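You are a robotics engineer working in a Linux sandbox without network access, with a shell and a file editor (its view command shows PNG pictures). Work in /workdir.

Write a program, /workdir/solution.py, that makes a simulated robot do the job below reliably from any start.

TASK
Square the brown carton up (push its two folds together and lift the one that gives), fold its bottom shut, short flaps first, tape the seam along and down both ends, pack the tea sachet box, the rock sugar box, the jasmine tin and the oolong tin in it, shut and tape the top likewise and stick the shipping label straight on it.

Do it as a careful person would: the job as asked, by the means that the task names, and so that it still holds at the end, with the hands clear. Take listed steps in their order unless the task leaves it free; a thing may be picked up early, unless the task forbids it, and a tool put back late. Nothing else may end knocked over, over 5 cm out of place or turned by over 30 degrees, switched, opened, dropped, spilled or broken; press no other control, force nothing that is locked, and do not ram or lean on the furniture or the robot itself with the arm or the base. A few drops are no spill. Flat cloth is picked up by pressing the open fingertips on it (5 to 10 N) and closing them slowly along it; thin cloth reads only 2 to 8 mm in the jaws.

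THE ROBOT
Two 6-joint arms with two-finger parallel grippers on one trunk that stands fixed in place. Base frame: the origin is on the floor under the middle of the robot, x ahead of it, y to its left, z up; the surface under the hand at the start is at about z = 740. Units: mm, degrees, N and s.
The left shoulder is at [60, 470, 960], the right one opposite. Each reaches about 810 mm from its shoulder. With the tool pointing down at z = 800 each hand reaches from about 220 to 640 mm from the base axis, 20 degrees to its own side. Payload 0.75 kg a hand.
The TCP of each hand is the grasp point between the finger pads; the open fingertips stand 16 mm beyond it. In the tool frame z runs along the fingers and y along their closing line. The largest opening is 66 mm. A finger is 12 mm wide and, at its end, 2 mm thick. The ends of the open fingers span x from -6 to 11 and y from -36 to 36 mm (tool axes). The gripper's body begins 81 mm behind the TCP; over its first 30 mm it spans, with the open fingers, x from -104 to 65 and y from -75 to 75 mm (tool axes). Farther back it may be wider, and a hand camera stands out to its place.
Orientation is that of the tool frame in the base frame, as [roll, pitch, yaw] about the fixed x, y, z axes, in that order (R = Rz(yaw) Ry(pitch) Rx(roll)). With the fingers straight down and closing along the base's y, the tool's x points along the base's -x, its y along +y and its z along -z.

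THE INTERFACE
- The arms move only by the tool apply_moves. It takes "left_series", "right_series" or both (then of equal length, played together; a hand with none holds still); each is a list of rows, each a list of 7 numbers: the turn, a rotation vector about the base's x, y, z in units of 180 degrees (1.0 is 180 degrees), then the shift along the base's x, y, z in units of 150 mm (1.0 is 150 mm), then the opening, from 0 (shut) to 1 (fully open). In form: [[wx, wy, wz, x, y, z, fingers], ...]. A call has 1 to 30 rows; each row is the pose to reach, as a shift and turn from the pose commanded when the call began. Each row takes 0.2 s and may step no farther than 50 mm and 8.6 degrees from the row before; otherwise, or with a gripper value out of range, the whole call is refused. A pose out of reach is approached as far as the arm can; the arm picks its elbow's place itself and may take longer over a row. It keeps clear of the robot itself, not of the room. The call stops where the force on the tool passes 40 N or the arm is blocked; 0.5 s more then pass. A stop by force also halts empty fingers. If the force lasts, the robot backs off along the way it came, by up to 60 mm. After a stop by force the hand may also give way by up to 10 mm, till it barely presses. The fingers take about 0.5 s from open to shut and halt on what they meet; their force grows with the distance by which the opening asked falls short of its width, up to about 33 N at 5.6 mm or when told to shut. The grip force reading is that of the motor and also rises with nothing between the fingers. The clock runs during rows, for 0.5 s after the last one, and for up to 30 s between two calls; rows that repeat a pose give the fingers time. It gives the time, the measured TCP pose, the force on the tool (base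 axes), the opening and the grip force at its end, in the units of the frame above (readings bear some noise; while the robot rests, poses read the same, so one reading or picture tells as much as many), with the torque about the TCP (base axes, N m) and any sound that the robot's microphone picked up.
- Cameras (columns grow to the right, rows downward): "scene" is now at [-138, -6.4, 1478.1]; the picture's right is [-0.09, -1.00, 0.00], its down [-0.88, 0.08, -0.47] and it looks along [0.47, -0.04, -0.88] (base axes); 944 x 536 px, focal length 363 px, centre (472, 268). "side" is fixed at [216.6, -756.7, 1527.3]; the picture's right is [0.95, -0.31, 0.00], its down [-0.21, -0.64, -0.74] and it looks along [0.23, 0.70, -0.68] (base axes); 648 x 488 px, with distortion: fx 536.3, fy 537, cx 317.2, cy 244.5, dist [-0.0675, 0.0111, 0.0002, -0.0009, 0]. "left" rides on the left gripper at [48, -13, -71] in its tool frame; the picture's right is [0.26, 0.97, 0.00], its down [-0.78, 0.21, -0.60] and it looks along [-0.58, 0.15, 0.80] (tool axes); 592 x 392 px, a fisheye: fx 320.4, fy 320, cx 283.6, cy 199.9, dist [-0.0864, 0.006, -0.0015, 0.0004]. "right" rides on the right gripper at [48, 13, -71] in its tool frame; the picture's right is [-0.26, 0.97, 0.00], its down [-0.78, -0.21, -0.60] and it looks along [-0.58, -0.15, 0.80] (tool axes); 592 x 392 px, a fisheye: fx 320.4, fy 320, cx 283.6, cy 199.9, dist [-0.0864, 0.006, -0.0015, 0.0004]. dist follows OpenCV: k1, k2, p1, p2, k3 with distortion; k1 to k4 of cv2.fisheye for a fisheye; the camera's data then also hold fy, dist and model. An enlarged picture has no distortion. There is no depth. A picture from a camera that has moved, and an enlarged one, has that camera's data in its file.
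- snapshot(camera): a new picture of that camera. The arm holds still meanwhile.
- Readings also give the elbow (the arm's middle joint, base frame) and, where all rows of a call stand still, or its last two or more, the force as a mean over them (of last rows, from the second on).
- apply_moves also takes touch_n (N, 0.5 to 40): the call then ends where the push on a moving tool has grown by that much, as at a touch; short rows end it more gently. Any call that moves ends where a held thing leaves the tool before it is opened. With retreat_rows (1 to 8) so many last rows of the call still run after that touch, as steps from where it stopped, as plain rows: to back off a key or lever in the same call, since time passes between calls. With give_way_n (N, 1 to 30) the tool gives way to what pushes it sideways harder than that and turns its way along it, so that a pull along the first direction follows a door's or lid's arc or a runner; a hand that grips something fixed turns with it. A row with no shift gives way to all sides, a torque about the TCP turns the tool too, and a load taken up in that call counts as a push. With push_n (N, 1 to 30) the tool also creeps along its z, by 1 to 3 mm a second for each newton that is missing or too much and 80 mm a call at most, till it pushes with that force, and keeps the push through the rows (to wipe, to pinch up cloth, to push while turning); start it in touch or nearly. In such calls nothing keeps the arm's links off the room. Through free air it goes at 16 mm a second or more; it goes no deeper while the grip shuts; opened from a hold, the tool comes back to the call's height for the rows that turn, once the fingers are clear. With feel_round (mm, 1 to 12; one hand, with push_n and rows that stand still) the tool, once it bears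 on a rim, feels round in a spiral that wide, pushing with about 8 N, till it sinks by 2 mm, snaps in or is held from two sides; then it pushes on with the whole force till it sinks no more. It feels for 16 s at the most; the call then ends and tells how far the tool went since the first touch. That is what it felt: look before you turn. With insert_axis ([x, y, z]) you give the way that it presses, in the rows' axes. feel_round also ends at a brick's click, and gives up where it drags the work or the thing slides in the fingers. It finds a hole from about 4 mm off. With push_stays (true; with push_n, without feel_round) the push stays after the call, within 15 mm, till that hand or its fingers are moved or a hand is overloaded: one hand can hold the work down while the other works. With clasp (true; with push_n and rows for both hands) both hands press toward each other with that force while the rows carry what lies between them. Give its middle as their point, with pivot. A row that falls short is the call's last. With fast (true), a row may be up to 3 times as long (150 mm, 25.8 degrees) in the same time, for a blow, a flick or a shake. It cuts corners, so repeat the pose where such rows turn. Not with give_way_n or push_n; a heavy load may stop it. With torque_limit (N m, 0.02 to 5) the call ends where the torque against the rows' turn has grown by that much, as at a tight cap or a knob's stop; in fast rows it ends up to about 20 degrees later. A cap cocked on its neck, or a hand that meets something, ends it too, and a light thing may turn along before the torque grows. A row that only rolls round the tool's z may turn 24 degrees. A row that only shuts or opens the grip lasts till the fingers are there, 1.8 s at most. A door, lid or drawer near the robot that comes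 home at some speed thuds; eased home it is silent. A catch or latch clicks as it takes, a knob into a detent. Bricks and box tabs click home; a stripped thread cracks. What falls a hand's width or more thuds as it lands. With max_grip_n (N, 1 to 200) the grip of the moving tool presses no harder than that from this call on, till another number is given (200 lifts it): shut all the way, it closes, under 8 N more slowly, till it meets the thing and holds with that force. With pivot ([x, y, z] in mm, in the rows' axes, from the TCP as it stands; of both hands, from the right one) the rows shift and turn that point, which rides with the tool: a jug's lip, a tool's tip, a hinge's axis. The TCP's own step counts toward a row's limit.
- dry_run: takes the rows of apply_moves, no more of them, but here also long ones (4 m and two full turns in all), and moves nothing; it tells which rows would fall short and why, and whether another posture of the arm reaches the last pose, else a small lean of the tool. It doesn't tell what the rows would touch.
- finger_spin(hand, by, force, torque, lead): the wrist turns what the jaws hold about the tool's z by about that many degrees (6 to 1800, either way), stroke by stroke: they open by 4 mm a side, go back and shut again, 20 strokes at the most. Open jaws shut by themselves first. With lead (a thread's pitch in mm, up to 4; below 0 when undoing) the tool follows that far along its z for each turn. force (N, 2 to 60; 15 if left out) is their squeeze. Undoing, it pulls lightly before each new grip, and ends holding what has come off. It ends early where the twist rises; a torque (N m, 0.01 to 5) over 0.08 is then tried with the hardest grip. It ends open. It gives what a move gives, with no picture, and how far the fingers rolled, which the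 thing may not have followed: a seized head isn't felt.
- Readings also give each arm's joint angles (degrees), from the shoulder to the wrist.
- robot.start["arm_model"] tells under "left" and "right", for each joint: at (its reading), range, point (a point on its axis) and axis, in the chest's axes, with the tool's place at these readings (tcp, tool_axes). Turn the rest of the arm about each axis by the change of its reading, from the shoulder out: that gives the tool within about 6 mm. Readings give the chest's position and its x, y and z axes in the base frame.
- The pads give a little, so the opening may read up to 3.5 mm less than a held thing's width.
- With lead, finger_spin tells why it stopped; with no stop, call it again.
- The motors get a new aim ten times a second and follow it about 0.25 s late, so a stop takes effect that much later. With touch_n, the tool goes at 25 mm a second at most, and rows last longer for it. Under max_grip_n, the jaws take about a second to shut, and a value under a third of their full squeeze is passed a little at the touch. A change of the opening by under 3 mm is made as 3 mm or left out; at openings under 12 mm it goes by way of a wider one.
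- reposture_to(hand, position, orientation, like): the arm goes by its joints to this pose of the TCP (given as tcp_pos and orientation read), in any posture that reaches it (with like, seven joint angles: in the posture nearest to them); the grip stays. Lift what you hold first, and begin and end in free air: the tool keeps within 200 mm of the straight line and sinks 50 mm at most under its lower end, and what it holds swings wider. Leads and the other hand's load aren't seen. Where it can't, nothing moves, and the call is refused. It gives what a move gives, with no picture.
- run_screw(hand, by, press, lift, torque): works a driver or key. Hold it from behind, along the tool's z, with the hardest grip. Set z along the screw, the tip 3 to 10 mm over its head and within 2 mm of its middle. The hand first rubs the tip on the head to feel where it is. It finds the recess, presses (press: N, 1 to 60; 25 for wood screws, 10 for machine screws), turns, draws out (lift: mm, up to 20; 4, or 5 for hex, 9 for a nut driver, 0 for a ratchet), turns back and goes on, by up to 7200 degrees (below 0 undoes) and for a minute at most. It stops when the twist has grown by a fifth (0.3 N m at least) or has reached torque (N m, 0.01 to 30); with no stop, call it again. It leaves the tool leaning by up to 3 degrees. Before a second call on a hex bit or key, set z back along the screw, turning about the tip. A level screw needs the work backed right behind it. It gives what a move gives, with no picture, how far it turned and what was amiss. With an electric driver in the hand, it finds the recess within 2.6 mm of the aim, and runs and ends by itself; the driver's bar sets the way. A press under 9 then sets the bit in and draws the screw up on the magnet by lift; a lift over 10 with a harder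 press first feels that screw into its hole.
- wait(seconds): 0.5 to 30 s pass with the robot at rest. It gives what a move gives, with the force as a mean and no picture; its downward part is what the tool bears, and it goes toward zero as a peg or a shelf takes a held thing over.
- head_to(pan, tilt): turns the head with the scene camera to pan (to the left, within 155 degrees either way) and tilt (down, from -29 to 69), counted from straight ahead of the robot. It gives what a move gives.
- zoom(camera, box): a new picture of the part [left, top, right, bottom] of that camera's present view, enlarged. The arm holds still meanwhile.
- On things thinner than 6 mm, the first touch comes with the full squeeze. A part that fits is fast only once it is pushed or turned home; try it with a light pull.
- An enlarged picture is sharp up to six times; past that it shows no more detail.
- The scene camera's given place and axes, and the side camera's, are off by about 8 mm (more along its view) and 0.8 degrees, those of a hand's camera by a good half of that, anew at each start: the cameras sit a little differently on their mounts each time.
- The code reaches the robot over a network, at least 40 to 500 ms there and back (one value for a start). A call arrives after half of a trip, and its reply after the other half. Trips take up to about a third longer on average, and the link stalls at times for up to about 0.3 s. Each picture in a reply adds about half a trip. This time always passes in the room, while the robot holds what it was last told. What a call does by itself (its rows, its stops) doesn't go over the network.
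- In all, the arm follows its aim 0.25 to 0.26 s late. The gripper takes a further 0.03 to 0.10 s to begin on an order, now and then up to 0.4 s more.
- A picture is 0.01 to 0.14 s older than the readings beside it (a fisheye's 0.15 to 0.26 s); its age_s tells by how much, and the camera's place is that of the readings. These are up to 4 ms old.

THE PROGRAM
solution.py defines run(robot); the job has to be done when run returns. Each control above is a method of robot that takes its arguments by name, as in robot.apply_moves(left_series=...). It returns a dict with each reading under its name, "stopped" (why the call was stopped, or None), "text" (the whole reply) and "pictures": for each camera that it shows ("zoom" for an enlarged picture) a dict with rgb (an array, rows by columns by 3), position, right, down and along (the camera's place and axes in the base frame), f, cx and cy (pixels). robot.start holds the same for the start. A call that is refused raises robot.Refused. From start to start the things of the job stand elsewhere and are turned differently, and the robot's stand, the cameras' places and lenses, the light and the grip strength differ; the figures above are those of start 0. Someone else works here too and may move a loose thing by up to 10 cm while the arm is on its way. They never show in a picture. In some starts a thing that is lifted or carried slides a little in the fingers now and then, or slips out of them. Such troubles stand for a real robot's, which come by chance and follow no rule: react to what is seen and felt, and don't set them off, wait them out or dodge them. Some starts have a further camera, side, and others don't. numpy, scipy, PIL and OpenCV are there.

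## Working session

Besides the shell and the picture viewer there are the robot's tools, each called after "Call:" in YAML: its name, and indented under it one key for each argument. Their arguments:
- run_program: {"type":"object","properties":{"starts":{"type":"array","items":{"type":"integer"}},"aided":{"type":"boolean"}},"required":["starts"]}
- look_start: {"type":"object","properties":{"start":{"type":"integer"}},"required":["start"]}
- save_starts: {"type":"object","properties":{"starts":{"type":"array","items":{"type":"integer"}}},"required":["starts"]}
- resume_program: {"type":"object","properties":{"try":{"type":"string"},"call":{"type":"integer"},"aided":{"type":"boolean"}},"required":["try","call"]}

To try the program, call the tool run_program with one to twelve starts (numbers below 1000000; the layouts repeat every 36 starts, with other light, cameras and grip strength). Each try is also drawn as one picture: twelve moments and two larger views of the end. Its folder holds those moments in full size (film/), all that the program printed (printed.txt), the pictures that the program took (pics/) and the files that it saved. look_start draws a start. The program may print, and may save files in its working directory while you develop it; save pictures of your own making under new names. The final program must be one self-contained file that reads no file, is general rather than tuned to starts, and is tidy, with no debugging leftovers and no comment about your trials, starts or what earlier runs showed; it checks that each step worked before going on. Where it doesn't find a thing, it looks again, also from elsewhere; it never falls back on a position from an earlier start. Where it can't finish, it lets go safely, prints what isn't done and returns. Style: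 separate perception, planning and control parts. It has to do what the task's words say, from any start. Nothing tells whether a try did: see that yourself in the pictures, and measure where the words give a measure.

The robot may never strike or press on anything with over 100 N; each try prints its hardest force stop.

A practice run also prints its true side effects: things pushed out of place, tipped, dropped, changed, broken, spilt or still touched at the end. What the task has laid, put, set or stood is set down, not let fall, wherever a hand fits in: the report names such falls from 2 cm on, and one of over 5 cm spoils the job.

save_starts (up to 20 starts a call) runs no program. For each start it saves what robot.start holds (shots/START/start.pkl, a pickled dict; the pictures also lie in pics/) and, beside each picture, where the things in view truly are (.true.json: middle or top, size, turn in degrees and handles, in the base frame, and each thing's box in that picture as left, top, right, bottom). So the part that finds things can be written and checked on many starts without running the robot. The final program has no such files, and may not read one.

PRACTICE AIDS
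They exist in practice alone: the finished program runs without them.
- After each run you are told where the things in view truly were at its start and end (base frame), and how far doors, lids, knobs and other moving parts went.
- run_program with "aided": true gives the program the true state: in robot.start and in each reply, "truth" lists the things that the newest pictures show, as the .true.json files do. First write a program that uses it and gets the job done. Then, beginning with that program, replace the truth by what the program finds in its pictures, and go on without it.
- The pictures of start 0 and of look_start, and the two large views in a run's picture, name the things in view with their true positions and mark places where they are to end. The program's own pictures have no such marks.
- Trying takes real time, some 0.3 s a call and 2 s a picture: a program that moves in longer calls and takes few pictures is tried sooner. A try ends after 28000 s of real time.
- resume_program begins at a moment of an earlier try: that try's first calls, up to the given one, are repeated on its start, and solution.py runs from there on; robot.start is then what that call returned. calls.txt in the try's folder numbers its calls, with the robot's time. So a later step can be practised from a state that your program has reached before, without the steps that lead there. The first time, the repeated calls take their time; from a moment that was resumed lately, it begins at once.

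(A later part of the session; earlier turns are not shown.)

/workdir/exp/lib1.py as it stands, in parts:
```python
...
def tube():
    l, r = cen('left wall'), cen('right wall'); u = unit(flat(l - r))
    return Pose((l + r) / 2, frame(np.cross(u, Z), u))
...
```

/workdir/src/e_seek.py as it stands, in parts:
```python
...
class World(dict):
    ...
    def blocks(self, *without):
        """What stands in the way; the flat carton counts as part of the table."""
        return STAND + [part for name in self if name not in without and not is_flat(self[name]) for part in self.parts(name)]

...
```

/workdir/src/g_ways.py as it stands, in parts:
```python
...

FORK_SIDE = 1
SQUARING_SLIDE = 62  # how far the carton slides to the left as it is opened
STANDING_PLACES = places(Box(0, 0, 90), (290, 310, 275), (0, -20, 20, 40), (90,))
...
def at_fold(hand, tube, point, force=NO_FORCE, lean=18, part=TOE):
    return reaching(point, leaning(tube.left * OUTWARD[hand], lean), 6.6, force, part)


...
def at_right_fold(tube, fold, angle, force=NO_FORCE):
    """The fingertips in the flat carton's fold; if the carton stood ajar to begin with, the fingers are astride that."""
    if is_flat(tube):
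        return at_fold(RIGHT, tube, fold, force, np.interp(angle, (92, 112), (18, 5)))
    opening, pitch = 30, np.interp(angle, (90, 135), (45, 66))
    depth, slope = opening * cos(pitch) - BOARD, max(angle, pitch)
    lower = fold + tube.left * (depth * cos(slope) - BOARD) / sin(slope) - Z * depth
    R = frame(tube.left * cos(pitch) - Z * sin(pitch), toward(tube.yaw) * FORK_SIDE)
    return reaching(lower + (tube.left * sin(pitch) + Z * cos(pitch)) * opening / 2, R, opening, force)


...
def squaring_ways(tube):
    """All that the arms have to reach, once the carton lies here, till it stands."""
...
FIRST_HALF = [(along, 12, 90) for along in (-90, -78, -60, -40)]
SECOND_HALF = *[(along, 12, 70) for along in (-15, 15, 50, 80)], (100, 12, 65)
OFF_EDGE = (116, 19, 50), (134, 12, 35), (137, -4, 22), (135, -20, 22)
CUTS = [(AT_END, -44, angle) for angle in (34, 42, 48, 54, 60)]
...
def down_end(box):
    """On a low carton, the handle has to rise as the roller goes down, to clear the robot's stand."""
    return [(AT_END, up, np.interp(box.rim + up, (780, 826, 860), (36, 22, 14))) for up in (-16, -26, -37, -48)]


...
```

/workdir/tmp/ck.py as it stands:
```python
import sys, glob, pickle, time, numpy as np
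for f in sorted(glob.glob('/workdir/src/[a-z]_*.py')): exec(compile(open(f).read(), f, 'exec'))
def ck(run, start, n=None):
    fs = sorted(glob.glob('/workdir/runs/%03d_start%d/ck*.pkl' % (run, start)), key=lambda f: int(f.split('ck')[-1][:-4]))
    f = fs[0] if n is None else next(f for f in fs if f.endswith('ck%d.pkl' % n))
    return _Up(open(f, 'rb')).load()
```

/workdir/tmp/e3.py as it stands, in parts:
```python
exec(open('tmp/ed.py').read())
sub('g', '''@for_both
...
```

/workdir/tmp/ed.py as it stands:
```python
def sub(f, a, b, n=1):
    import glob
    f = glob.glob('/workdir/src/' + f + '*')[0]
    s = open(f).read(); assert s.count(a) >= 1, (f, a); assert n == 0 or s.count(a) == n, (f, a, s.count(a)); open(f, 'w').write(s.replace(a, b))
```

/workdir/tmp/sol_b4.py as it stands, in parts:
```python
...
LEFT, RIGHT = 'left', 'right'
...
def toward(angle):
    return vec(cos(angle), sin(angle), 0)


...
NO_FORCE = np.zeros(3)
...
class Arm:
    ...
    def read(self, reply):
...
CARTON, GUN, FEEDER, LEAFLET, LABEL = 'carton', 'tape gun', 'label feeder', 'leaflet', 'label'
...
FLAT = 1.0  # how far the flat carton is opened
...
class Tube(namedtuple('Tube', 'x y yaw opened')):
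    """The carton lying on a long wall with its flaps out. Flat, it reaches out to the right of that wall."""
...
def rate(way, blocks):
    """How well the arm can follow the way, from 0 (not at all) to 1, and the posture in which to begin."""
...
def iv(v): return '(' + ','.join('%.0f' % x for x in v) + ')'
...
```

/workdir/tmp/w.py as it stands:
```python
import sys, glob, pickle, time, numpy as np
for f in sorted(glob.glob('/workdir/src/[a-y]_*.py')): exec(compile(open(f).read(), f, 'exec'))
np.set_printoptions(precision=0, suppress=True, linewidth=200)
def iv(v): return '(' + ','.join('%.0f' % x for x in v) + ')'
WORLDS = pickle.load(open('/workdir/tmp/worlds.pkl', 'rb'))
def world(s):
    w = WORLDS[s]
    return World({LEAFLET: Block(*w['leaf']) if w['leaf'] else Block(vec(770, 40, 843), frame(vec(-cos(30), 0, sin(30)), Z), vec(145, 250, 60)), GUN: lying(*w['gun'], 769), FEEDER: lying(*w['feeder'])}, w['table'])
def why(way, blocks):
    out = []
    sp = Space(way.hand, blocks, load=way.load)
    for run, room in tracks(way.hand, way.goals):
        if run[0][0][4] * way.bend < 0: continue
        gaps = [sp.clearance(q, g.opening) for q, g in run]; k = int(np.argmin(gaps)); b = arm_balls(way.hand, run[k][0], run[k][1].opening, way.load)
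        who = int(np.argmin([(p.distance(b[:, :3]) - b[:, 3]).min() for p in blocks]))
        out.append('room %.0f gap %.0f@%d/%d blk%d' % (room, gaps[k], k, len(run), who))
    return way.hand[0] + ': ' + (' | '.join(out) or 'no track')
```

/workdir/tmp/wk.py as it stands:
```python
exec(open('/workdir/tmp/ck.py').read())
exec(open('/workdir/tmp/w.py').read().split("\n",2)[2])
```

```bash
cd /workdir && cat src/b_control.py; grep -n "def find_gun_in_hand" -A32 src/e_seek.py; grep -n "def merit" -B2 -A8 src/e_fit.py; grep -n "def agreement" -A22 src/e_fit.py
```

```text
# ======================================================================================
# Control
# ======================================================================================

FRICTION_LAG = np.array([0.18, 0.22, 0.13, 0.18, 0.25, 0.23])  # degrees that an unloaded joint trails by
STIFFNESS = np.array([2.7, 2.6, 3.0, 1.27, 1.3, 0.6])         # N m per degree
JOINT_ROWS = np.array([0.3, 0.3, 0.25, 0.12, 0.17, 0.15])      # rows that a free move takes for each degree
STRAIGHT_WRIST = 14                                            # with less bend, a pose hardly fixes the posture
NO_FORCE = np.zeros(3)

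# A tool pose, the opening in mm, and a force for the tool to exert at a point given in its own axes.
Goal = namedtuple('Goal', 'p R opening force point', defaults=(None, NO_FORCE, TIP))


class Unreachable(Trouble):
    """An arm has no posture or no free way for a goal."""


class Stopped(Trouble):
    """The robot ended a move early."""


def joint_lead(hand, q, play, force, point):
    """How far the joints' aim must lead q to make up for friction and sag and to exert the force."""
    points, axes, p, R = arm_chain(hand, q)
    out = np.cross(axes[1], Z)
    upper, fore = (points[2] - points[1]) @ out / 300, (points[3] - points[2]) @ out / 300
    droop = axes @ np.cross(R[:, 2], -Z)
    sag = vec(0, upper + 0.7 * fore + 0.15 * droop[1], 0.45 * fore + 0.1 * droop[2], 0.45 * droop[3],
              0.25 * droop[4], 0)
    torque = np.sum(axes * np.cross(p + R @ point - points, force), axis=1) / 1000
    flex = torque / STIFFNESS
    return (FRICTION_LAG + 0.72 * np.abs(sag - 0.3 * flex)) * play - 1.05 * sag + flex


def between(a, b, share):
    R = turned_by(turn_of(b.R @ a.R.T) * share) @ a.R
    mix = [u + (v - u) * share for u, v in ((a.p, b.p), (a.opening, b.opening), (a.force, b.force))]
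    return Goal(mix[0], R, mix[1], mix[2], b.point)


def cut(last, ways, step, turn):
    """Cuts the hands' ways, which are played together and follow on from their last goals, into short steps."""
    fine = {hand: [] for hand in ways}
    for goals in zip(*ways.values()):
        goals = {hand: goal if goal.opening is not None else goal._replace(opening=last[hand].opening)
                 for hand, goal in zip(ways, goals)}
        count = max(max(np.linalg.norm(goal.p - last[hand].p) / step,
                        np.linalg.norm(turn_of(goal.R @ last[hand].R.T)) / turn,
                        np.linalg.norm(goal.force - last[hand].force) / 5, 1) for hand, goal in goals.items())
        count = int(np.ceil(count - 1e-6))
        for hand, goal in goals.items():
            fine[hand] += [between(last[hand], goal, (k + 1) / count) for k in range(count)]
        last = goals
    return fine


class Arm:
    """What is wanted of one arm, what it was told, and what it reads."""

    def __init__(self, hand, reply):
        self.hand = hand
        self.offsets = np.zeros(6)
        self.read(reply)
        self.goal = Goal(self.p, self.R, self.opening)
        self.trim = np.zeros(3), np.eye(3)
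        self.plan_q, self.play = self.q, np.zeros(6)
        self.sent = self.aim(self.goal, self.q, self.play)

    def read(self, reply):
        self.told = (vec(*reply[self.hand + '_tcp_pos']),
                     Rotation.from_euler('xyz', reply[self.hand + '_orientation'], degrees=True).as_matrix())
        rough = np.delete(reply[self.hand + '_joint angles'], 2)
        exact = next_posture(self.hand, *self.told, rough, jump=3)
        self.q = (rough if exact is None else exact) + self.offsets
        self.p, self.R = arm_chain(self.hand, self.q)[2:]
        self.force = vec(*reply[self.hand + '_contact_force'])
        self.opening = float(reply[self.hand + '_gripper_width'])

    def calibrate(self, offsets):
        """From now on, poses are those that the arm truly has if its joints are that far beyond their readings."""
        change, self.offsets = offsets - self.offsets, offsets.copy()
        self.q, self.plan_q = self.q + change, self.plan_q + change
        self.p, self.R = arm_chain(self.hand, self.q)[2:]
        p, R = arm_chain(self.hand, self.plan_q)[2:]
        self.goal = self.goal._replace(p=p, R=R)

    def at(self, point):
        return self.p + self.R @ point

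    def goal_at(self, q):
        return Goal(*arm_chain(self.hand, q)[2:], self.goal.opening)

    def miss(self, point=TIP):
        """From where a point of the tool is to where it is wanted."""
        return self.goal.p + self.goal.R @ point - self.at(point)

    def aim(self, goal, q, play):
        p, R = arm_chain(self.hand, q - self.offsets + joint_lead(self.hand, q, play, goal.force, goal.point))[2:]
        return p + self.trim[0], R @ self.trim[1]

    def plan(self, goals):
        """For each goal of a finely cut way: the goal, its posture, the joints' play and the pose to ask for."""
        q, play, rows = self.plan_q, self.play, []
        for goal in goals:
            new = next_posture(self.hand, goal.p, goal.R, q)
            if new is None:
                raise Unreachable(f'the {self.hand} arm cannot reach {np.round(goal.p)}')
            q, play = new, np.clip(play + (new - q) / 0.1, -1, 1)
            rows.append((goal, q, play, self.aim(goal, q, play)))
        return rows

    def learn(self):
        """In free air, what the tool misses its goal by is added to all further aims."""
        self.trim = self.trim[0] + self.goal.p - self.p, self.trim[1] @ self.R.T @ self.goal.R
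        self.plan_q = self.q

    def steer(self, by):
        self.trim = self.trim[0] + by, self.trim[1]

    def stay(self):
        """Takes the place where the tool stands for its goal."""
        self.goal = self.goal._replace(p=self.p, R=self.R, force=NO_FORCE)
        self.plan_q = self.q


class Motion:
    """Moves the arms along straight ways, making up for their soft joints."""

    def __init__(self, robot):
        self.robot = robot
        self.arms = {hand: Arm(hand, robot.start) for hand in HANDS}
        self.sounds = []

    def __getitem__(self, hand):
        return self.arms[hand]

    def call(self, name, **arguments):
        try:
            reply = getattr(self.robot, name)(**arguments)
        except self.robot.Refused as refusal:
            raise Unreachable(f'the robot refused a call: {refusal}') from refusal
        for line in reply['text'].splitlines():
            if line.startswith('heard:'):
                self.sounds += line[len('heard:'):].replace(',', ' ').split()
        if 'left_tcp_pos' in reply:
            for arm in self.arms.values():
                arm.read(reply)
        return reply

    def rest(self, seconds):
        self.call('wait', seconds=seconds)

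    def cut(self, ways, step, turn):
        """The ways in short steps, shorter still where the wrist's joints turn fast."""
        ahead = list(zip(*cut({hand: self[hand].goal for hand in ways}, ways, step, turn).values()))
        done, now = [[self[hand].goal for hand in ways]], [self[hand].plan_q for hand in ways]
        while ahead:
            then = [next_posture(hand, goal.p, goal.R, q, jump=16) for hand, goal, q in zip(ways, ahead[0], now)]
            stuck = [k for k, q in enumerate(then) if q is None]
            if not stuck:
                done.append(ahead.pop(0))
                now = then
                continue
            a, b = done[-1][stuck[0]], ahead[0][stuck[0]]
            if np.linalg.norm(b.p - a.p) / 4 + np.linalg.norm(turn_of(b.R @ a.R.T)) < 0.3:
                raise Unreachable(f'the {list(ways)[stuck[0]]} arm cannot reach {np.round(b.p)}')
            ahead.insert(0, [between(u, v, 0.5) for u, v in zip(done[-1], ahead[0])])
        return dict(zip(ways, zip(*done[1:])))

    def reaches(self, ways):
        try:
            for hand, goals in self.cut(ways, 28, 5.5).items():
                self[hand].plan(goals)
        except Unreachable:
            return False
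        return True

    def move(self, ways, step=28, turn=5.5, free=True, **options):
        """Plays the hands' lists of goals; free says that they end in free air, where a miss can be learned from."""
        plans = {hand: self[hand].plan(goals) for hand, goals in self.cut(ways, step, turn).items()}
        count = len(next(iter(plans.values())))
        for first in range(0, count, 24):
            part = {hand: rows[first:first + 24] for hand, rows in plans.items()}
            reply = self.call('apply_moves', **self.series(part), **options)
            for hand, rows in part.items():
                arm = self[hand]
                arm.goal, arm.plan_q, arm.play, arm.sent = rows[-1]
            if reply['stopped']:
                if 'now the measured one' in reply['stopped']:
                    for arm in self.arms.values():
                        arm.stay()
                        arm.sent = arm.told
                raise Stopped(reply['stopped'])
        if free:
            for hand in ways:
                self[hand].learn()

    def series(self, part):
        """The rows for apply_moves; an overlong step is halved for all hands."""
        rows = {}
        for hand, plan in part.items():
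            p0, R0 = self[hand].sent
            rows[hand] = np.array([[0] * 6 + [self[hand].goal.opening]]
                                  + [[*turn_of(R @ R0.T), *(p - p0), goal.opening] for goal, _, _, (p, R) in plan])
        steps = np.max([np.maximum(np.linalg.norm(np.diff(r[:, :3], axis=0), axis=1) / 8.3,
                                   np.linalg.norm(np.diff(r[:, 3:6], axis=0), axis=1) / 48) for r in rows.values()], 0)
        times = np.concatenate([k + np.arange(1, int(s) + 2) / (int(s) + 1) for k, s in enumerate(steps)])
        scale = [180] * 3 + [150] * 3 + [FULL_OPENING]
        series = {}
        for hand, r in rows.items():
            r = np.column_stack([np.interp(times, np.arange(len(r)), column) for column in r.T]) / scale
            r[:, 6] = np.clip(r[:, 6], 0, 1)
            series[hand + '_series'] = r.tolist()
        return series

    def follow(self, hand, path, pace=1.0):
        """Moves a hand through these postures, joint by joint."""
        arm, goals = self[hand], []
        for start, end in zip(path, path[1:]):
            count = int(np.abs(end - start) @ JOINT_ROWS / pace) + 1
            steps = list(np.linspace(start, end, count + 1)[1:])
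            if start[4] * end[4] < 0:
                goals += [arm.goal_at(q) for q in steps if q[4] * np.sign(start[4]) > STRAIGHT_WRIST]
                if goals:
                    self.move({hand: goals}, 48, 8, free=False)
                goals, steps = [], [q for q in steps[:-1] if q[4] * np.sign(end[4]) > STRAIGHT_WRIST] + [end]
                self.reposture(hand, steps[0])
            goals += [arm.goal_at(q) for q in steps]
        self.move({hand: goals}, 48, 8)

    def reposture(self, hand, q):
        """Brings an arm into a posture by its joints, as is needed to pass the straight wrist."""
        arm = self[hand]
        arm.trim, arm.play = (np.zeros(3), np.eye(3)), np.zeros(6)
        p, R = arm.aim(arm.goal_at(q), q, arm.play)
        self.call('reposture_to', hand=hand, position=p.tolist(), like=np.insert(q - arm.offsets, 2, 0).tolist(),
                  orientation=Rotation.from_matrix(R).as_euler('xyz', degrees=True).tolist())
        arm.goal, arm.plan_q, arm.sent = arm.goal_at(q), q, (p, R)

    def go(self, hand, *goals, **options):
        self.move({hand: list(goals)}, **options)

    def together(self, *pairs, **options):
        """Moves both hands through pairs of goals."""
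        self.move({hand: [pair[hand] for pair in pairs] for hand in HANDS}, **options)

    def shifted(self, hand, by, **changes):
        goal = self[hand].goal
        return goal._replace(p=goal.p + by, **changes)

    def shift(self, hand, by, **options):
        self.go(hand, self.shifted(hand, by), **options)

    def settle(self, *hands, within=1.2):
        """Brings hands in free air closer to their goals."""
        for _ in range(2):
            off = [hand for hand in hands if np.linalg.norm(self[hand].miss()) > within]
            if off:
                self.move({hand: [self[hand].goal] for hand in off})

    def grip(self, hand, opening, **options):
        self.go(hand, *[self[hand].goal._replace(opening=opening)] * 2, free=False, **options)

    def feel(self, hand, direction, reach, step=3.0, point=TIP):
        """Goes on in short steps till the tool is held back. Says whether it was."""
        arm = self[hand]
        start, force = np.clip(arm.miss(point) @ direction, -1, 1), arm.force
        for _ in range(int(np.ceil(reach / step))):
            self.shift(hand, direction * step, free=False)
            if arm.miss(point) @ direction - start > 2.5 or (force - arm.force) @ direction > 9:
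                return True
        return False
134:def find_gun_in_hand(pictures, tool, guess, screens):
135-    """The gun's pose in the axes of the tool that holds it."""
136-    def held(values):
137-        turn = turned_by(values[3:])
138-        return Pose(turn @ guess.p + values[:3], turn @ guess.R)
139-
140-    found = max((fit(lambda values: placed(tool.place(held(values)), GUN_PARTS), (0, 0, 0, 0, swing, twist),
141-                     (8, 1, 8, 4, 9, 2.5), pictures, (24, 16, 10, 6, 4, 3), screens)
142-                 for swing, twist in ((0, 0), (-12, 0), (12, 0), (0, -10), (0, 10))), key=merit)
143-    return held(found.values) if sound(found, 200) else None
144-
145-
146-def find_label(pictures, guess, loose):
147-    """The label near its guessed pose; loose is how uncertain its sag is."""
148-    def shape(values):
149-        x, y, turn, sag = values
150-        end, swing = guess.p - guess.R[:, 0] * LABEL_HALF[0], rot(Z, turn) @ rot(guess.R[:, 1], sag)
151-        return [guess._replace(p=end + vec(x, y, 0) + swing @ (guess.p - end), R=swing @ guess.R)]
152-
153-    found = best_fit(shape, [(0, 0, turn, 0) for turn in (0, -15, 15)], (15, 15, 15, loose), pictures, 24)
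154-    return shape(found.values)[0] if sound(found, 120) else None
155-
156-
157-def tape_shown(picture, box, end):
158-    """Whether the picture shows tape down an end of the carton (1 or -1), or all along its seam (0)."""
159-    stations = [(end * (LONG + BOARD) / 2, up) for up in range(-28, -11, 4)] if end else [(x, 0) for x in range(-96, 97, 8)]
160-    across = np.arange(-62, 63, 4)
161-    look, = picture.sample(vec(*[[box.at(along, y, up) for y in across] for along, up in stations]), 'tape')
162-    tape = look > np.median(look[:, np.abs(across) > 36], axis=1, keepdims=True) + 0.07
163-    return np.mean(tape.sum(axis=1) > 7 if end else tape[:, np.abs(across) == 6].all(axis=1)) > 0.75
164-
165-
166-class Sight:
145-
146-
147:def merit(found):
148-    return found.share ** 2 * found.length
149-
150-
151-def best_fit(shape, starts, spread, pictures, reach=30, screens=()):
152-    """Fits roughly from each of the starts, and closely from the best of them."""
153-    rough = [fit(shape, start, spread, pictures, (reach, reach / 2, reach / 4, 4), screens) for start in starts]
154-    return fit(shape, max(rough, key=merit).values, spread, pictures, (8, 5, 4, 3), screens) if rough else None
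142:def agreement(blocks, pictures):
143-    """How well these blocks match the pictures just as they are."""
144-    return fit(lambda _: blocks, [0], [1], pictures, (4,))
145-
146-
147-def merit(found):
148-    return found.share ** 2 * found.length
149-
150-
151-def best_fit(shape, starts, spread, pictures, reach=30, screens=()):
152-    """Fits roughly from each of the starts, and closely from the best of them."""
153-    rough = [fit(shape, start, spread, pictures, (reach, reach / 2, reach / 4, 4), screens) for start in starts]
154-    return fit(shape, max(rough, key=merit).values, spread, pictures, (8, 5, 4, 3), screens) if rough else None
```

```bash
cd /workdir && cat > tmp/t9b.py <<'E'
exec(open('tmp/wk.py').read())
J=ck(103,9,171)[0]; W=J.world
for low in (18,12,5):
  def at_right_fold(tube, fold, angle, force=NO_FORCE):
    return at_fold(RIGHT, tube, fold, force, np.interp(angle, (92, 112), (18, low)))
  for t in (Tube(360,20,0,FLAT),Tube(375,0,0,FLAT),Tube(375,70,0,FLAT),Tube(395,45,-20,FLAT),Tube(395,0,0,FLAT),Tube(375,45,0,FLAT)):
    W[CARTON]=t; b=W.blocks(CARTON)
    print(low,iv(t),[round(float(rate(w,b)[0]),2) for w in squaring_ways(t)])
E
OMP_NUM_THREADS=1 python3 tmp/t9b.py
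```

```text
18 (360,20,0,1) [1.0, 1.0, 0.8, 0.47, 0.47]
18 (375,0,0,1) [1.0, 0.11, 0.0, 0.47, 0.47]
18 (375,70,0,1) [1.0, 1.0, 0.96, 0.47, 0.47]
18 (395,45,-20,1) [1.0, 0.84, 0.84, 0.0, 0.47]
18 (395,0,0,1) [1.0, 0.0, 0.0, 0.47, 0.47]
18 (375,45,0,1) [1.0, 0.71, 0.0, 0.47, 0.47]
12 (360,20,0,1) [1.0, 1.0, 0.8, 0.47, 0.47]
12 (375,0,0,1) [1.0, 0.11, 0.0, 0.47, 0.47]
12 (375,70,0,1) [1.0, 0.51, 0.96, 0.47, 0.47]
12 (395,45,-20,1) [1.0, 0.84, 0.84, 0.0, 0.47]
12 (395,0,0,1) [1.0, 0.0, 0.0, 0.47, 0.47]
12 (375,45,0,1) [1.0, 0.71, 0.0, 0.47, 0.47]
5 (360,20,0,1) [1.0, 0.8, 0.8, 0.47, 0.47]
5 (375,0,0,1) [1.0, 0.0, 0.0, 0.47, 0.47]
5 (375,70,0,1) [1.0, 0.0, 0.96, 0.47, 0.47]
5 (395,45,-20,1) [1.0, 0.0, 0.84, 0.0, 0.47]
5 (395,0,0,1) [1.0, 0.0, 0.0, 0.47, 0.47]
5 (375,45,0,1) [1.0, 0.0, 0.0, 0.47, 0.47]
```

```bash
cd /workdir && cat > tmp/e19.py <<'E'
exec(open('tmp/ed.py').read())
sub('g', "FORK_SIDE = 1\n", "")
sub('g', "toward(tube.yaw) * FORK_SIDE)", "toward(tube.yaw))")
sub('g', "return at_fold(RIGHT, tube, fold, force, np.interp(angle, (92, 112), (18, 5)))", "return at_fold(RIGHT, tube, fold, force)")
sub('g', "for along in (-15, 15, 50, 80)], (100, 12, 65)", "for along in (-15, 15, 50, 80)], (98, 12, 65), (109, 12, 60)")
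sub('g', "OFF_EDGE = (116, 19, 50), (134, 12, 35), (137, -4, 22), (135, -20, 22)", "OFF_EDGE = (120, 19, 48), (134, 12, 35), (137, -2, 22), (135, -12, 22)")
sub('g', "for up in (-16, -26, -37, -48)]", "for up in (-10, -12, -23, -36, -48)]")
E
python3 tmp/e19.py; tail -25 runs/103_start5/log.txt | cut -c1-330; tail -12 runs/103_start5/moves.txt | cut -c1-300; tail -14 runs/103_start5/calls.txt | cut -c1-250; sed -n 1,174p src/z_dev.py | grep -n "gauge" 
```

```text
  [647] see carton (337,23,134,-1,2,-52,-42,1,844) 0.88/2625 n1 err(3,2) y0.7 FTF:-42 LTF:-0
== 8 pack the goods done, ck 654, t 0 cpu 22
  [655] see carton (337,23,134,-1,2,-52,-42,1,844) 0.87/2625 n1 err(3,2) y0.7 FTF:-42 LTF:-0
  [655] place (370,20,135) wish 0/3 rate 0.80 footing 92 cpu 18
  [661] see carton (337,23,134,-1,2,-52,-42,1,844) 0.84/3575 n2 err(3,2) y0.7 BBF:90 BTF:-43 BW:92 FBF:90 FTF:-42 LTF:-0 RBF:90 RTF:1 RW:88
  [670] see carton (363,20,136,-2,2,-52,-42,1,844) 0.84/2570 n1 err(4,1) y0.6 FTF:-42 LTF:-0
  [683] see carton (363,20,136,-2,2,-52,-42,2,844) 0.80/3825 n3 err(2,2) y0.3 BTF:-43 BW:92 FTF:-42 LBF:90 LTF:-0 LW:88 RBF:90 RTF:1 RW:88
  [694] see carton (363,19,137,66,65,-51,-42,0,844) 0.84/2555 n1 err(2,2) y-0.6 FTF:-42
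  [708] see carton (364,18,137,66,65,-51,-42,0,844) 0.77/2825 n3 err(3,2) y-0.3 BTF:-43 BW:92 FBF:90 FTF:-42 LBF:90 LTF:68 LW:88 RTF:66 RW:88
  [730] see carton (362,18,137,88,88,54,45,-1,844) 0.89/2435 n1 err(3,0) y-0.6 
== 9 shut the top done, ck 730, t 0 cpu 33
  [731] see carton (362,18,137,88,88,54,45,-1,844) 0.89/2435 n1 err(3,0) y-0.6 
  [750] gauge p(1,-8,3) turn(0,-2,-9) 0.57/530 true roller err(-8,33,-3) turn(-1,0,8)
  [763] see carton (362,18,137,88,88,54,45,-1,844) 0.80/3360 n3 err(3,-0) y-0.7 BTF:46 BW:92 FBF:90 FTF:53 LBF:90 LTF:88 LW:88 RTF:88
  [768] see carton (362,18,138,90,90,90,90,-1,844) 0.90/2020 n1 err(3,-0) y-0.9 BBF:90 BTF:90 BW:92 FBF:90 FTF:90 LBF:90 LTF:90 LW:88
  [768] slant 142
  [772] gauge p(1,-1,4) turn(-1,-3,-0) 0.69/805 true roller err(-0,4,-3) turn(-1,0,0)
  [784] gauge p(5,-1,5) turn(0,-4,-0) 0.64/590 true roller err(-2,2,0) turn(1,-1,-1)
   !! [807] heard: snap, rip
   !! [810] heard: snap
   !! [812] STOP stopped in row 6 (right hand): the arm was blocked; the commanded pose is now the measured one
  [812] TROUBLE stopped in row 6 (right hand): the arm was blocked; the commanded pose is now the measured one @ persist:2193 tape:2742 run_tape:2781
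  [812]  | l p(409,51,846) miss(0,0,0) r0 F(-4,3,2) w4.7 | r p(200,197,956) miss(0,0,0) r0 F(0,1,-5) w22.6
   !! [814] STOP stopped in row 7 (right hand): the arm was blocked; the commanded pose is now the measured one
GAVE UP tape the top stopped in row 7 (right hand): the arm was blocked; the commanded pose is now the measured one
  [758] begin<approach | r p(575,-153,1096) miss(-1,2,5) r1 F(1,1,-7) w21.7
  [764] tape<persist | l p(307,70,922) miss(-1,-2,-1) r0 F(1,-0,1) w66.0
  [765] tape<persist | l p(306,67,920) miss(1,2,1) r0 F(-2,4,0) w66.0
  [766] tape<persist | l p(308,70,921) miss(-1,-2,0) r1 F(0,2,-2) w66.0
  [767] tape<persist | l p(304,72,844) miss(3,-4,2) r1 F(-3,6,27) w53.6
  [769] start_tape<start_tape | r p(612,-192,908) miss(2,-0,-4) r1 F(-4,-1,-2) w21.7
  [773] start_tape<start_tape | r p(603,-179,897) miss(-0,0,1) r0 F(3,1,-7) w21.7
  [774] start_tape<start_tape | r p(602,-178,896) miss(1,-1,3) r1 F(5,1,-7) w21.7
  [775] start_tape<start_tape | r p(601,-178,900) miss(2,-0,-0) r1 F(4,2,-7) w21.7
  [790] run_tape<tape | l p(305,68,889) miss(2,0,2) r0 F(0,-0,-3) w51.5
  [791] run_tape<tape | l p(406,51,888) miss(1,0,-2) r0 F(-5,3,1) w5.3
  [792] run_tape<tape | l p(410,51,844) miss(-3,-1,2) r1 F(-2,3,21) w3.4
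801 2192.3 s apply_moves
802 2193.6 s apply_moves
803 2194.6 s apply_moves
804 2195.9 s apply_moves
805 2197.1 s apply_moves
806 2198.6 s apply_moves
807 2199.8 s apply_moves
808 2201.2 s apply_moves
809 2203.2 s apply_moves
810 2204.8 s apply_moves
811 2206.7 s apply_moves
812 2208.6 s apply_moves
813 2209.0 s zoom
814 2211.5 s apply_moves
90:def _gauge(self, held):
93:    print('  [%d] gauge p%s turn%s %s %s' % (SPY.n, iv(held.p - GUN_HELD.p), iv(turn_of(held.R @ GUN_HELD.R.T)), fitq(), o))
94:wrapm(Job, 'gauge_gun', _gauge)
```

```bash
cd /workdir && cat src/z_dev.py; cat go.sh bld.sh
```

```text
# ---------------------------------------------------------------- dev harness
import sys, pickle, glob, json, os, time, traceback
np.set_printoptions(precision=1, suppress=True, linewidth=200)
def iv(v): return '(' + ','.join('%.0f' % x for x in v) + ')'
class Spy:
    """wraps the robot: counts calls, keeps the truth"""
    def __init__(s, robot, n=0):
        s.r = robot; s.start = robot.start; s.Refused = robot.Refused; s.n = n; s.last = robot.start; s.truth = {}; s.fresh = set(); s.tf = (0, np.zeros(3)); s.note(robot.start)
    def note(s, r):
        if 'truth' in r:
            s.fresh = {t['name'] for t in r['truth']}; s.truth.update({t['name']: t for t in r['truth']})
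    def __getattr__(s, name):
        def f(**kw):
            try: r = getattr(s.r, name)(**kw)
            except s.Refused as e: print('   !! [%d] REFUSED %s %s' % (s.n, name, str(e)[:200])); raise
            s.n += 1; s.last = r; s.note(r)
            for l in r.get('text', '').split('\n'):
                if l.strip() and not 'joints allow' in l and not l.startswith(('heard: rip' * ('roll' not in VERB) or 'time_s', 'time_s', 'left_', 'right_', 'chest', 'head pan', 'stopped in', 'truth', 'stops so far')) and name in ('apply_moves', 'wait'): print('   !! [%d]' % s.n, l[:200]) if l != 'heard: rip' else print('~', end='')
            if r.get('stopped'): print('   !! [%d] STOP' % s.n, str(r['stopped'])[:110])
            return r
        return f
SPY = JOB = None
def angs():
    return ' '.join(sorted(''.join(w[0] for w in n.split()[2:]).upper() + ':%.0f' % t['now'] for n, t in SPY.truth.items() if 'now' in t and n in SPY.fresh and 'carton' in n))
def tf(p): return rot(Z, SPY.tf[0]) @ vec(*p) + SPY.tf[1]
TRUE = {GUN: 'red tape gun', FEEDER: 'shipping label', CARTON: 'brown carton'}
def versus(name, thing):
    t = SPY.truth.get(TRUE.get(name, name))
    if not t or TRUE.get(name, name) not in SPY.fresh: return angs() if name == CARTON else ''
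    c, yaw = tf(t['centre']), t['yaw'] + SPY.tf[0]
    if isinstance(thing, Box):
        l = np.linalg.solve(np.column_stack([thing.along, thing.across, Z]), c - thing.at()); return 'err%s y%.1f %s' % (iv((l[0], l[1] - 76.75 * np.sign(l[1]))), wrap(yaw - thing.yaw, 180), angs())
    if isinstance(thing, Tube): return 'err%s y%.1f %s' % (iv(c[:2] - thing[:2]), wrap(yaw + 90 - thing.yaw), angs()[:14] if not is_flat(thing) else '')
    return 'err%s y%.0f t%d' % (iv((c - thing.p)[:2 if name == FEEDER else 3]), 0 if 'tin' in name else wrap(yaw - heading(thing.R[:, 0]), 90), t['tilt'])
def short(thing): return iv(thing) if isinstance(thing, (Box, Tube)) else iv(thing.p) + ('TIP' if abs(thing.R[2, 2]) < .9 else '')
LASTFIT = [None]
_sound = sound
def sound(found, length):
    LASTFIT[0] = found; return _sound(found, length)
def fitq(): f = LASTFIT[0]; return '%.2f/%d' % (f.share, f.length) if f else '-'
VERB = set()
def wrapm(cls, name, after):
    old = getattr(cls, name)
    def new(self, *a, **k):
        r = old(self, *a, **k); after(self, r, *a, **k); return r
    new.__name__ = name; setattr(cls, name, new)
def _note(self, r, name, pictures, *a):
    v = versus(name, self.world[name]) if r else ''
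    big = r and name != CARTON and v and max(abs(float(x)) for x in v[4:v.index(')')].split(',')) > 4
    if not r or big or name == CARTON or 'see' in VERB: print('  [%d] see %s %s %s n%d %s' % (SPY.n, name[:9], short(self.world[name]) if r else 'NONE', fitq(), len(pictures), v))
wrapm(Crew, 'note', _note)
def rep(m, tag='', hands=HANDS):
    if tag in ('roll', 'swing_gun'):
        k = m[RIGHT]; b = JOB.world[CARTON]; A = np.array([b.along, b.across, Z])
        return print('  [%d] %s at%s miss%s ff%.0f F%s w%.1f %s' % (SPY.n, tag[:4], iv(b._replace(skew=0).local(k.at(k.goal.point))), iv(A @ k.miss(k.goal.point)), np.linalg.norm(k.goal.force), iv(A @ k.force), k.opening, roller_truth()))
    print('  [%d] %s' % (SPY.n, tag) + ''.join(' | %s p%s miss%s r%.0f F%s w%.1f' % (h[0], iv(k.at(TIP)), iv(k.miss(k.goal.point)), np.linalg.norm(turn_of(k.goal.R @ k.R.T)), iv(k.force), k.opening) for h in hands for k in [m[h]]))
def _move(self, r, ways, *a, **k):
    f = sys._getframe(2); names = []
    while f: names.append(f.f_code.co_name); f = f.f_back
    mine = [n for n in names if hasattr(Job, n)]
    if mine and mine[0] in VERB: rep(self, mine[0], list(ways))
    if mine and mine[0] in ('push_folds', 'close_on_folds'):
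        L, R = self[LEFT], self[RIGHT]; e = JOB.world[CARTON].left
        print('[%d] %s ff%.0f R%.1f/%.1f L%.1f gap%.1f miss%.1f FR%s FL%s' % (SPY.n, mine[0][:5], np.linalg.norm(R.goal.force), R.at(TOE)[2] - TABLE, R.at(TOE)[2] + R.miss(TOE)[2] - TABLE, L.at(TOE)[2] - TABLE, (L.at(TOE) - R.at(TOE)) @ e, R.miss(TOE) @ e,
              iv((R.force @ e, R.force[2])), iv((L.force @ e, L.force[2]))), file=open('sq.txt', 'a'))
    if mine and mine[0] in ('roll', 'swing_gun') and 'roll' not in VERB:
        o = sys.stdout; sys.stdout = open('roll.txt', 'a'); print(' '.join(self.sounds[-2:]), len(self.sounds), end=''); rep(self, mine[0]); sys.stdout.close(); sys.stdout = o
    elif mine and mine[0] not in ('push_folds', 'close_on_folds'):
        o = sys.stdout; sys.stdout = open('moves.txt', 'a'); rep(self, '<'.join(mine[:2]), list(ways)); sys.stdout.close(); sys.stdout = o
wrapm(Motion, 'move', _move)
def true_gun():
    k = JOB.motion[RIGHT]; t = SPY.truth.get('red tape gun')
    if not t or 'red tape gun' not in SPY.fresh or RIGHT not in JOB.held: return None
    c = tf(t['centre']); d = unit(tf(t['handles'][0]) - c); R0 = k.R @ JOB.held[RIGHT][1].R
    def res(v):
        R = turned_by(v) @ R0; x = R[:, 0]
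        return np.r_[(R @ unit(vec(-93.5, -17.8, 0)) - d) * 57 / 0.5, (np.degrees(np.arccos(R[2, 2])) - t['tilt']) / 0.35, wrap(heading(x) - t['yaw'] - SPY.tf[0]) * np.hypot(x[0], x[1]) / 0.35, v / 8]
    return Pose(c, turned_by(optimize.least_squares(res, np.zeros(3)).x) @ R0)
def true_box():
    b = JOB.world[CARTON]; t = SPY.truth['brown carton']; w = [v['now'] for n, v in SPY.truth.items() if n.endswith(('left wall', 'right wall')) and n in SPY.fresh]
    yaw = b.yaw + wrap(t['yaw'] + SPY.tf[0] - b.yaw, 180); b = b._replace(yaw=yaw, skew=w[0] - 90 if w else b.skew); c = tf(t['centre'])
    c = c - b.across * 76.75 * np.sign((c - b.at()) @ b.across); return b._replace(x=c[0], y=c[1])
def roller_truth():
    g = true_gun()
    if g is None: return ''
    b = true_box(); l = np.linalg.solve(np.column_stack([b.along, b.across, Z]), g.at(*GUN_ROLLER) - b.at()); a = -g.R[:, 2]
    return 'TRUE %s g%.0f ax %.0f,%.0f' % (iv(l), atan2(-g.R[2, 0], -g.R[:, 0] @ b.along) % 360, wrap(heading(a) - heading(b.across)), np.degrees(np.arcsin(a[2])))
def _gauge(self, held):
    k = self.motion[RIGHT]; g = true_gun(); o = ''
    if g: o = 'true roller err%s turn%s' % (iv(k.R.T @ (g.at(*GUN_ROLLER) - k.at(held.at(*GUN_ROLLER)))), iv(k.R.T @ turn_of(g.R @ (k.R @ held.R).T)))
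    print('  [%d] gauge p%s turn%s %s %s' % (SPY.n, iv(held.p - GUN_HELD.p), iv(turn_of(held.R @ GUN_HELD.R.T)), fitq(), o))
wrapm(Job, 'gauge_gun', _gauge)
_tape_shown = tape_shown
def tape_shown(picture, box, end):
    r = _tape_shown(picture, box, end); a = np.arange(-62, 63, 2)
    st = [(end * 113.5, up) for up in range(-90, 0, 2)] if end else [(x, 0) for x in range(-110, 111, 2)]
    v, = picture.sample(vec(*[[box.at(s, y, u) for y in a] for s, u in st]), 'tape'); t = v > np.median(v[:, np.abs(a) > 36], axis=1, keepdims=True) + 0.07; ok = t.sum(1) > 14
    print('  [%d] tape end %d: %s length %d, across %s' % (SPY.n, end, r, 2 * ok.sum(), iv([a[row].mean() for row in t[ok][::max(ok.sum() // 3, 1)]]))); savepic('tape%d_%d' % (SPY.n, end), picture.view); return r
_find_label = find_label
def find_label(pictures, guess, loose):
    r = _find_label(pictures, guess, loose); t = SPY.truth.get('shipping label'); b = JOB.world[CARTON]; savepic('label%d' % SPY.n, pictures[-1].view)
    print('  [%d] label %s %s | true %s' % (SPY.n, r and '%s y%.1f t%.0f' % (iv(b.local(r.p)), wrap(heading(r.R[:, 1]) - 90 - b.yaw), np.degrees(np.arccos(r.R[2, 2]))), fitq(), t and '%s y%.1f t%d' % (iv(b.local(tf(t['centre']))), wrap(t['yaw'] + SPY.tf[0] - b.yaw, 90), t['tilt']))); return r
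def _survey(self, r):
    P = [(vec(*(t[:2] if n == CARTON else t.p[:2])), vec(*SPY.truth[TRUE.get(n, n)]['centre'][:2])) for n, t in self.world.items() if TRUE.get(n, n) in SPY.truth and n != LEAFLET]
    if len(P) > 3:
        A, B = map(np.array, zip(*P)); a, b = A - A.mean(0), B - B.mean(0); th = atan2(np.sum(b[:, 0] * a[:, 1] - b[:, 1] * a[:, 0]), np.sum(a * b))
        SPY.tf = th, flat(A.mean(0) - rot(Z, th)[:2, :2] @ B.mean(0))
    c = self.sight.calibration; c.shots, c.marks, c.pairs = [], [], []
wrapm(Crew, 'survey', _survey)
_withdraw = Job.withdraw
def withdraw(self):
    e = sys.exc_info()[1]
    if e: print('  [%d] TROUBLE %s @ %s' % (SPY.n, str(e)[:100], ' '.join('%s:%d' % (f.name, f.lineno) for f in traceback.extract_tb(e.__traceback__) if hasattr(Job, f.name)))); rep(self.motion)
    if e and 'do not give' not in str(e):
        try: savepic('trouble%d' % SPY.n, self.sight.enlarged(vec(380, -40, 800), 330).view)
        except Exception as x: print('no pic', x)
    _withdraw(self)
Job.withdraw = withdraw
def savepic(name, v): cv2.imwrite(name + '.png', v.rgb[..., ::-1])
class _Pk(pickle.Pickler):
    def persistent_id(s, o):
        if isinstance(o, Spy): return ('spy',)
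        if isinstance(o, type) and globals().get(o.__name__) is o and o.__module__ == __name__: return ('cls', o.__name__)
    def reducer_override(s, o):
        c = type(o)
        if globals().get(c.__name__) is c and c.__module__ == __name__ and not isinstance(o, Spy):
            if isinstance(o, tuple): return c, tuple(o)
            if isinstance(o, dict): return c, (dict(o), o.table)
            return object.__new__, (c,), o.__dict__
        return NotImplemented
class _Up(pickle.Unpickler):
    def persistent_load(s, i): return SPY if i[0] == 'spy' else globals()[i[1]]
def keep(index):
    JOB.roller = None
    _Pk(open('ck%d.pkl' % SPY.n, 'wb')).dump((JOB, index, SPY.truth, SPY.tf))
def begin(robot, src=None):
    global SPY, JOB
    sys.stdout = open('log.txt', 'w', buffering=1); SPY = Spy(robot, src[1] if src else 0); index = 0
    if src:
        fs = glob.glob('/workdir/runs/%03d_%s/ck%d.pkl' % (src[0], src[2] if len(src) > 2 else '*', src[1]))
        JOB, index, truth, SPY.tf = _Up(open(fs[0], 'rb')).load(); truth.update(SPY.truth); SPY.truth = truth
        c = JOB.world.get(CARTON)
        if isinstance(c, Box) and c.skew > 100: JOB.world[CARTON] = c._replace(skew=0, rim=c.skew)
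    else: JOB = Job(SPY)
    return index
def play(robot, src=None, last=99, verb='', tries=4):
    VERB.update(verb.split()); first = begin(robot, src)
    for index, (name, step) in list(enumerate(JOB.steps()))[first:last + 1]:
        t0 = time.process_time()
        try: JOB.persist(step, tries)
        except Trouble as e: print('GAVE UP', name, e); return False
        except Exception: traceback.print_exc(file=sys.stdout); return False
        keep(index + 1); print('== %d %s done, ck %d, t %.0f cpu %.0f' % (index, name, SPY.n, SPY.last.get('time_s', 0), time.process_time() - t0))
    return True
def sidepic(p, r=90, name=None):
    global SIDECAM
    if 'SIDECAM' not in globals(): SIDECAM = SPY.snapshot(camera='side')['pictures']['side']
    c = SIDECAM; d = p - vec(*c['position']); z = d @ vec(*c['along']); u, v = c['cx'] + c['f'] * (d @ vec(*c['right'])) / z, c['cy'] + c['f'] * (d @ vec(*c['down'])) / z; k = c['f'] * r / z
    rgb = SPY.zoom(camera='side', box=[u - k * 1.2, v - k, u + k * 1.2, v + k])['pictures']['zoom']['rgb']; cv2.imwrite((name or 'side%d' % SPY.n) + '.png', np.asarray(rgb)[..., ::-1])

def _pf(self, r, tube, height): print('  [%d] push h%.1f %s' % (SPY.n, height, 'OK' if r else 'slipped'))
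wrapm(Job, 'push_folds', _pf)
_best = Job.best_place
def best_place(self, cands, wishes, *a):
    t0 = time.process_time(); place, wish = _best(self, cands, wishes, *a)
    print('  [%d] place %s wish %d/%d rate %.2f footing %.0f cpu %.0f' % (SPY.n, iv(place[:3]), list(wishes).index(wish), len(wishes), rate_all(wish(place), self.world.blocks(CARTON, *self.packed)), self.world.footing(place), time.process_time() - t0)); return place, wish
Job.best_place = best_place
_st = Job.start_tape
def start_tape(self, box, slant): print('  [%d] slant %d' % (SPY.n, slant)); return _st(self, box, slant)
Job.start_tape = start_tape
def _cc(self, r): savepic('packed%d' % SPY.n, self.close_pictures(CARTON)[0].view)
wrapm(Job, 'check_contents', _cc)
#!/bin/bash
# usage: go.sh "args of play"  -> dev solution.py
echo "def run(robot): play(robot, $1)" > tmp/run.py; ./bld.sh tmp/run.py
#!/bin/bash
# usage: bld.sh [exp/file.py] -> solution.py from src/[a-y]_*.py (+ dev harness + experiment)
if [ -n "$1" ]; then cat src/[a-y]_*.py src/z_dev.py "$@" > solution.py; else cat src/[a-y]_*.py > solution.py; fi; python3 -m py_compile solution.py
```

```bash
cd /workdir && grep -h "gauge" runs/103_start*/log.txt | awk '{print}' | python3 -c "
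import sys,re
L=sys.stdin.read().splitlines()
for i,l in enumerate(L):
    m=re.search(r'turn\((-?\d+),(-?\d+),(-?\d+)\) (\S+) true roller err\((-?\d+),(-?\d+),(-?\d+)\)',l)
    if m and (abs(int(m[3]))>4 or max(abs(int(m[k])) for k in (5,6,7))>9): print(i,l)
print(len(L)); print('\n'.join(L[:16]))
"
```

```text
2   [383] gauge p(9,1,6) turn(-2,-10,1) 0.58/515 true roller err(0,-6,10) turn(4,-1,-1)
6   [514] gauge p(10,6,4) turn(-3,-6,8) 0.62/565 true roller err(5,-27,11) turn(0,-3,-8)
7   [525] gauge p(8,2,6) turn(-0,-8,4) 0.69/610 true roller err(2,-10,9) turn(2,-2,-3)
20   [800] gauge p(6,-2,7) turn(-1,-3,-1) 0.70/830 true roller err(1,10,-8) turn(-1,1,1)
22   [850] gauge p(7,5,-2) turn(2,4,5) 0.54/555 true roller err(2,-10,4) turn(-2,-3,-5)
34   [447] gauge p(13,14,12) turn(-1,-10,12) 0.75/665 true roller err(-3,1,1) turn(1,-0,0)
36   [845] gauge p(4,-3,9) turn(-1,-6,-2) 0.73/865 true roller err(-0,12,-5) turn(-1,0,1)
38   [916] gauge p(20,8,11) turn(2,-8,7) 0.62/690 true roller err(-4,-14,5) turn(0,-3,-6)
42   [1070] gauge p(23,6,11) turn(0,-8,5) 0.58/625 true roller err(-3,-6,5) turn(3,-2,-3)
45   [1176] gauge p(4,-12,12) turn(-1,-10,-12) 0.60/640 true roller err(-2,2,-1) turn(-1,-1,-1)
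50   [419] gauge p(0,0,-9) turn(-1,-1,-0) 0.64/570 true roller err(6,-6,11) turn(-1,-1,0)
61   [874] gauge p(3,-3,10) turn(-7,-6,-2) 0.71/830 true roller err(-1,9,-11) turn(2,2,2)
63   [924] gauge p(8,-2,-1) turn(-4,4,-2) 0.59/645 true roller err(-6,9,-21) turn(-2,5,2)
64   [413] gauge p(-1,-8,3) turn(-2,-3,-9) 0.59/505 true roller err(-4,34,-5) turn(-2,1,11)
78   [375] gauge p(4,4,0) turn(2,0,5) 0.60/640 true roller err(2,-7,2) turn(-0,-2,-4)
79   [750] gauge p(1,-8,3) turn(0,-2,-9) 0.57/530 true roller err(-8,33,-3) turn(-1,0,8)
82
  [347] gauge p(1,1,-4) turn(-2,-0,1) 0.63/630 true roller err(2,-2,5) turn(-5,-1,0)
  [369] gauge p(0,0,-0) turn(-4,-2,1) 0.65/740 true roller err(1,-6,0) turn(-2,0,-1)
  [383] gauge p(9,1,6) turn(-2,-10,1) 0.58/515 true roller err(0,-6,10) turn(4,-1,-1)
  [425] gauge p(6,-1,-13) turn(-2,9,0) 0.73/740 true roller err(0,-1,2) turn(0,1,1)
  [477] gauge p(-0,0,-5) turn(-1,1,1) 0.55/535 true roller err(2,-2,7) turn(-4,-2,0)
  [500] gauge p(-0,-0,-2) turn(-4,-1,1) 0.67/765 true roller err(1,-4,1) turn(-3,-0,-0)
  [514] gauge p(10,6,4) turn(-3,-6,8) 0.62/565 true roller err(5,-27,11) turn(0,-3,-8)
  [525] gauge p(8,2,6) turn(-0,-8,4) 0.69/610 true roller err(2,-10,9) turn(2,-2,-3)
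  [569] gauge p(2,1,-5) turn(-1,1,1) 0.51/490 true roller err(2,-3,4) turn(-8,-2,0)
  [592] gauge p(1,0,-2) turn(-4,-1,1) 0.66/745 true roller err(-0,-5,0) turn(-4,-0,-0)
  [607] gauge p(9,1,6) turn(-1,-9,1) 0.58/515 true roller err(2,-6,4) turn(-1,-1,-2)
  [650] gauge p(15,-0,-5) turn(-3,1,1) 0.63/675 true roller err(0,-2,1) turn(-1,0,0)
  [701] gauge p(2,0,-3) turn(-3,0,1) 0.56/565 true roller err(2,-1,2) turn(-4,-1,0)
  [724] gauge p(5,-1,0) turn(-4,-4,-0) 0.64/715 true roller err(0,-2,-0) turn(-0,1,0)
  [739] gauge p(13,-0,9) turn(-2,-13,0) 0.57/495 true roller err(1,-4,5) turn(1,-1,-1)
  [338] gauge p(4,-1,2) turn(1,-1,-1) 0.68/685 true roller err(-4,8,-4) turn(-3,-1,1)
```

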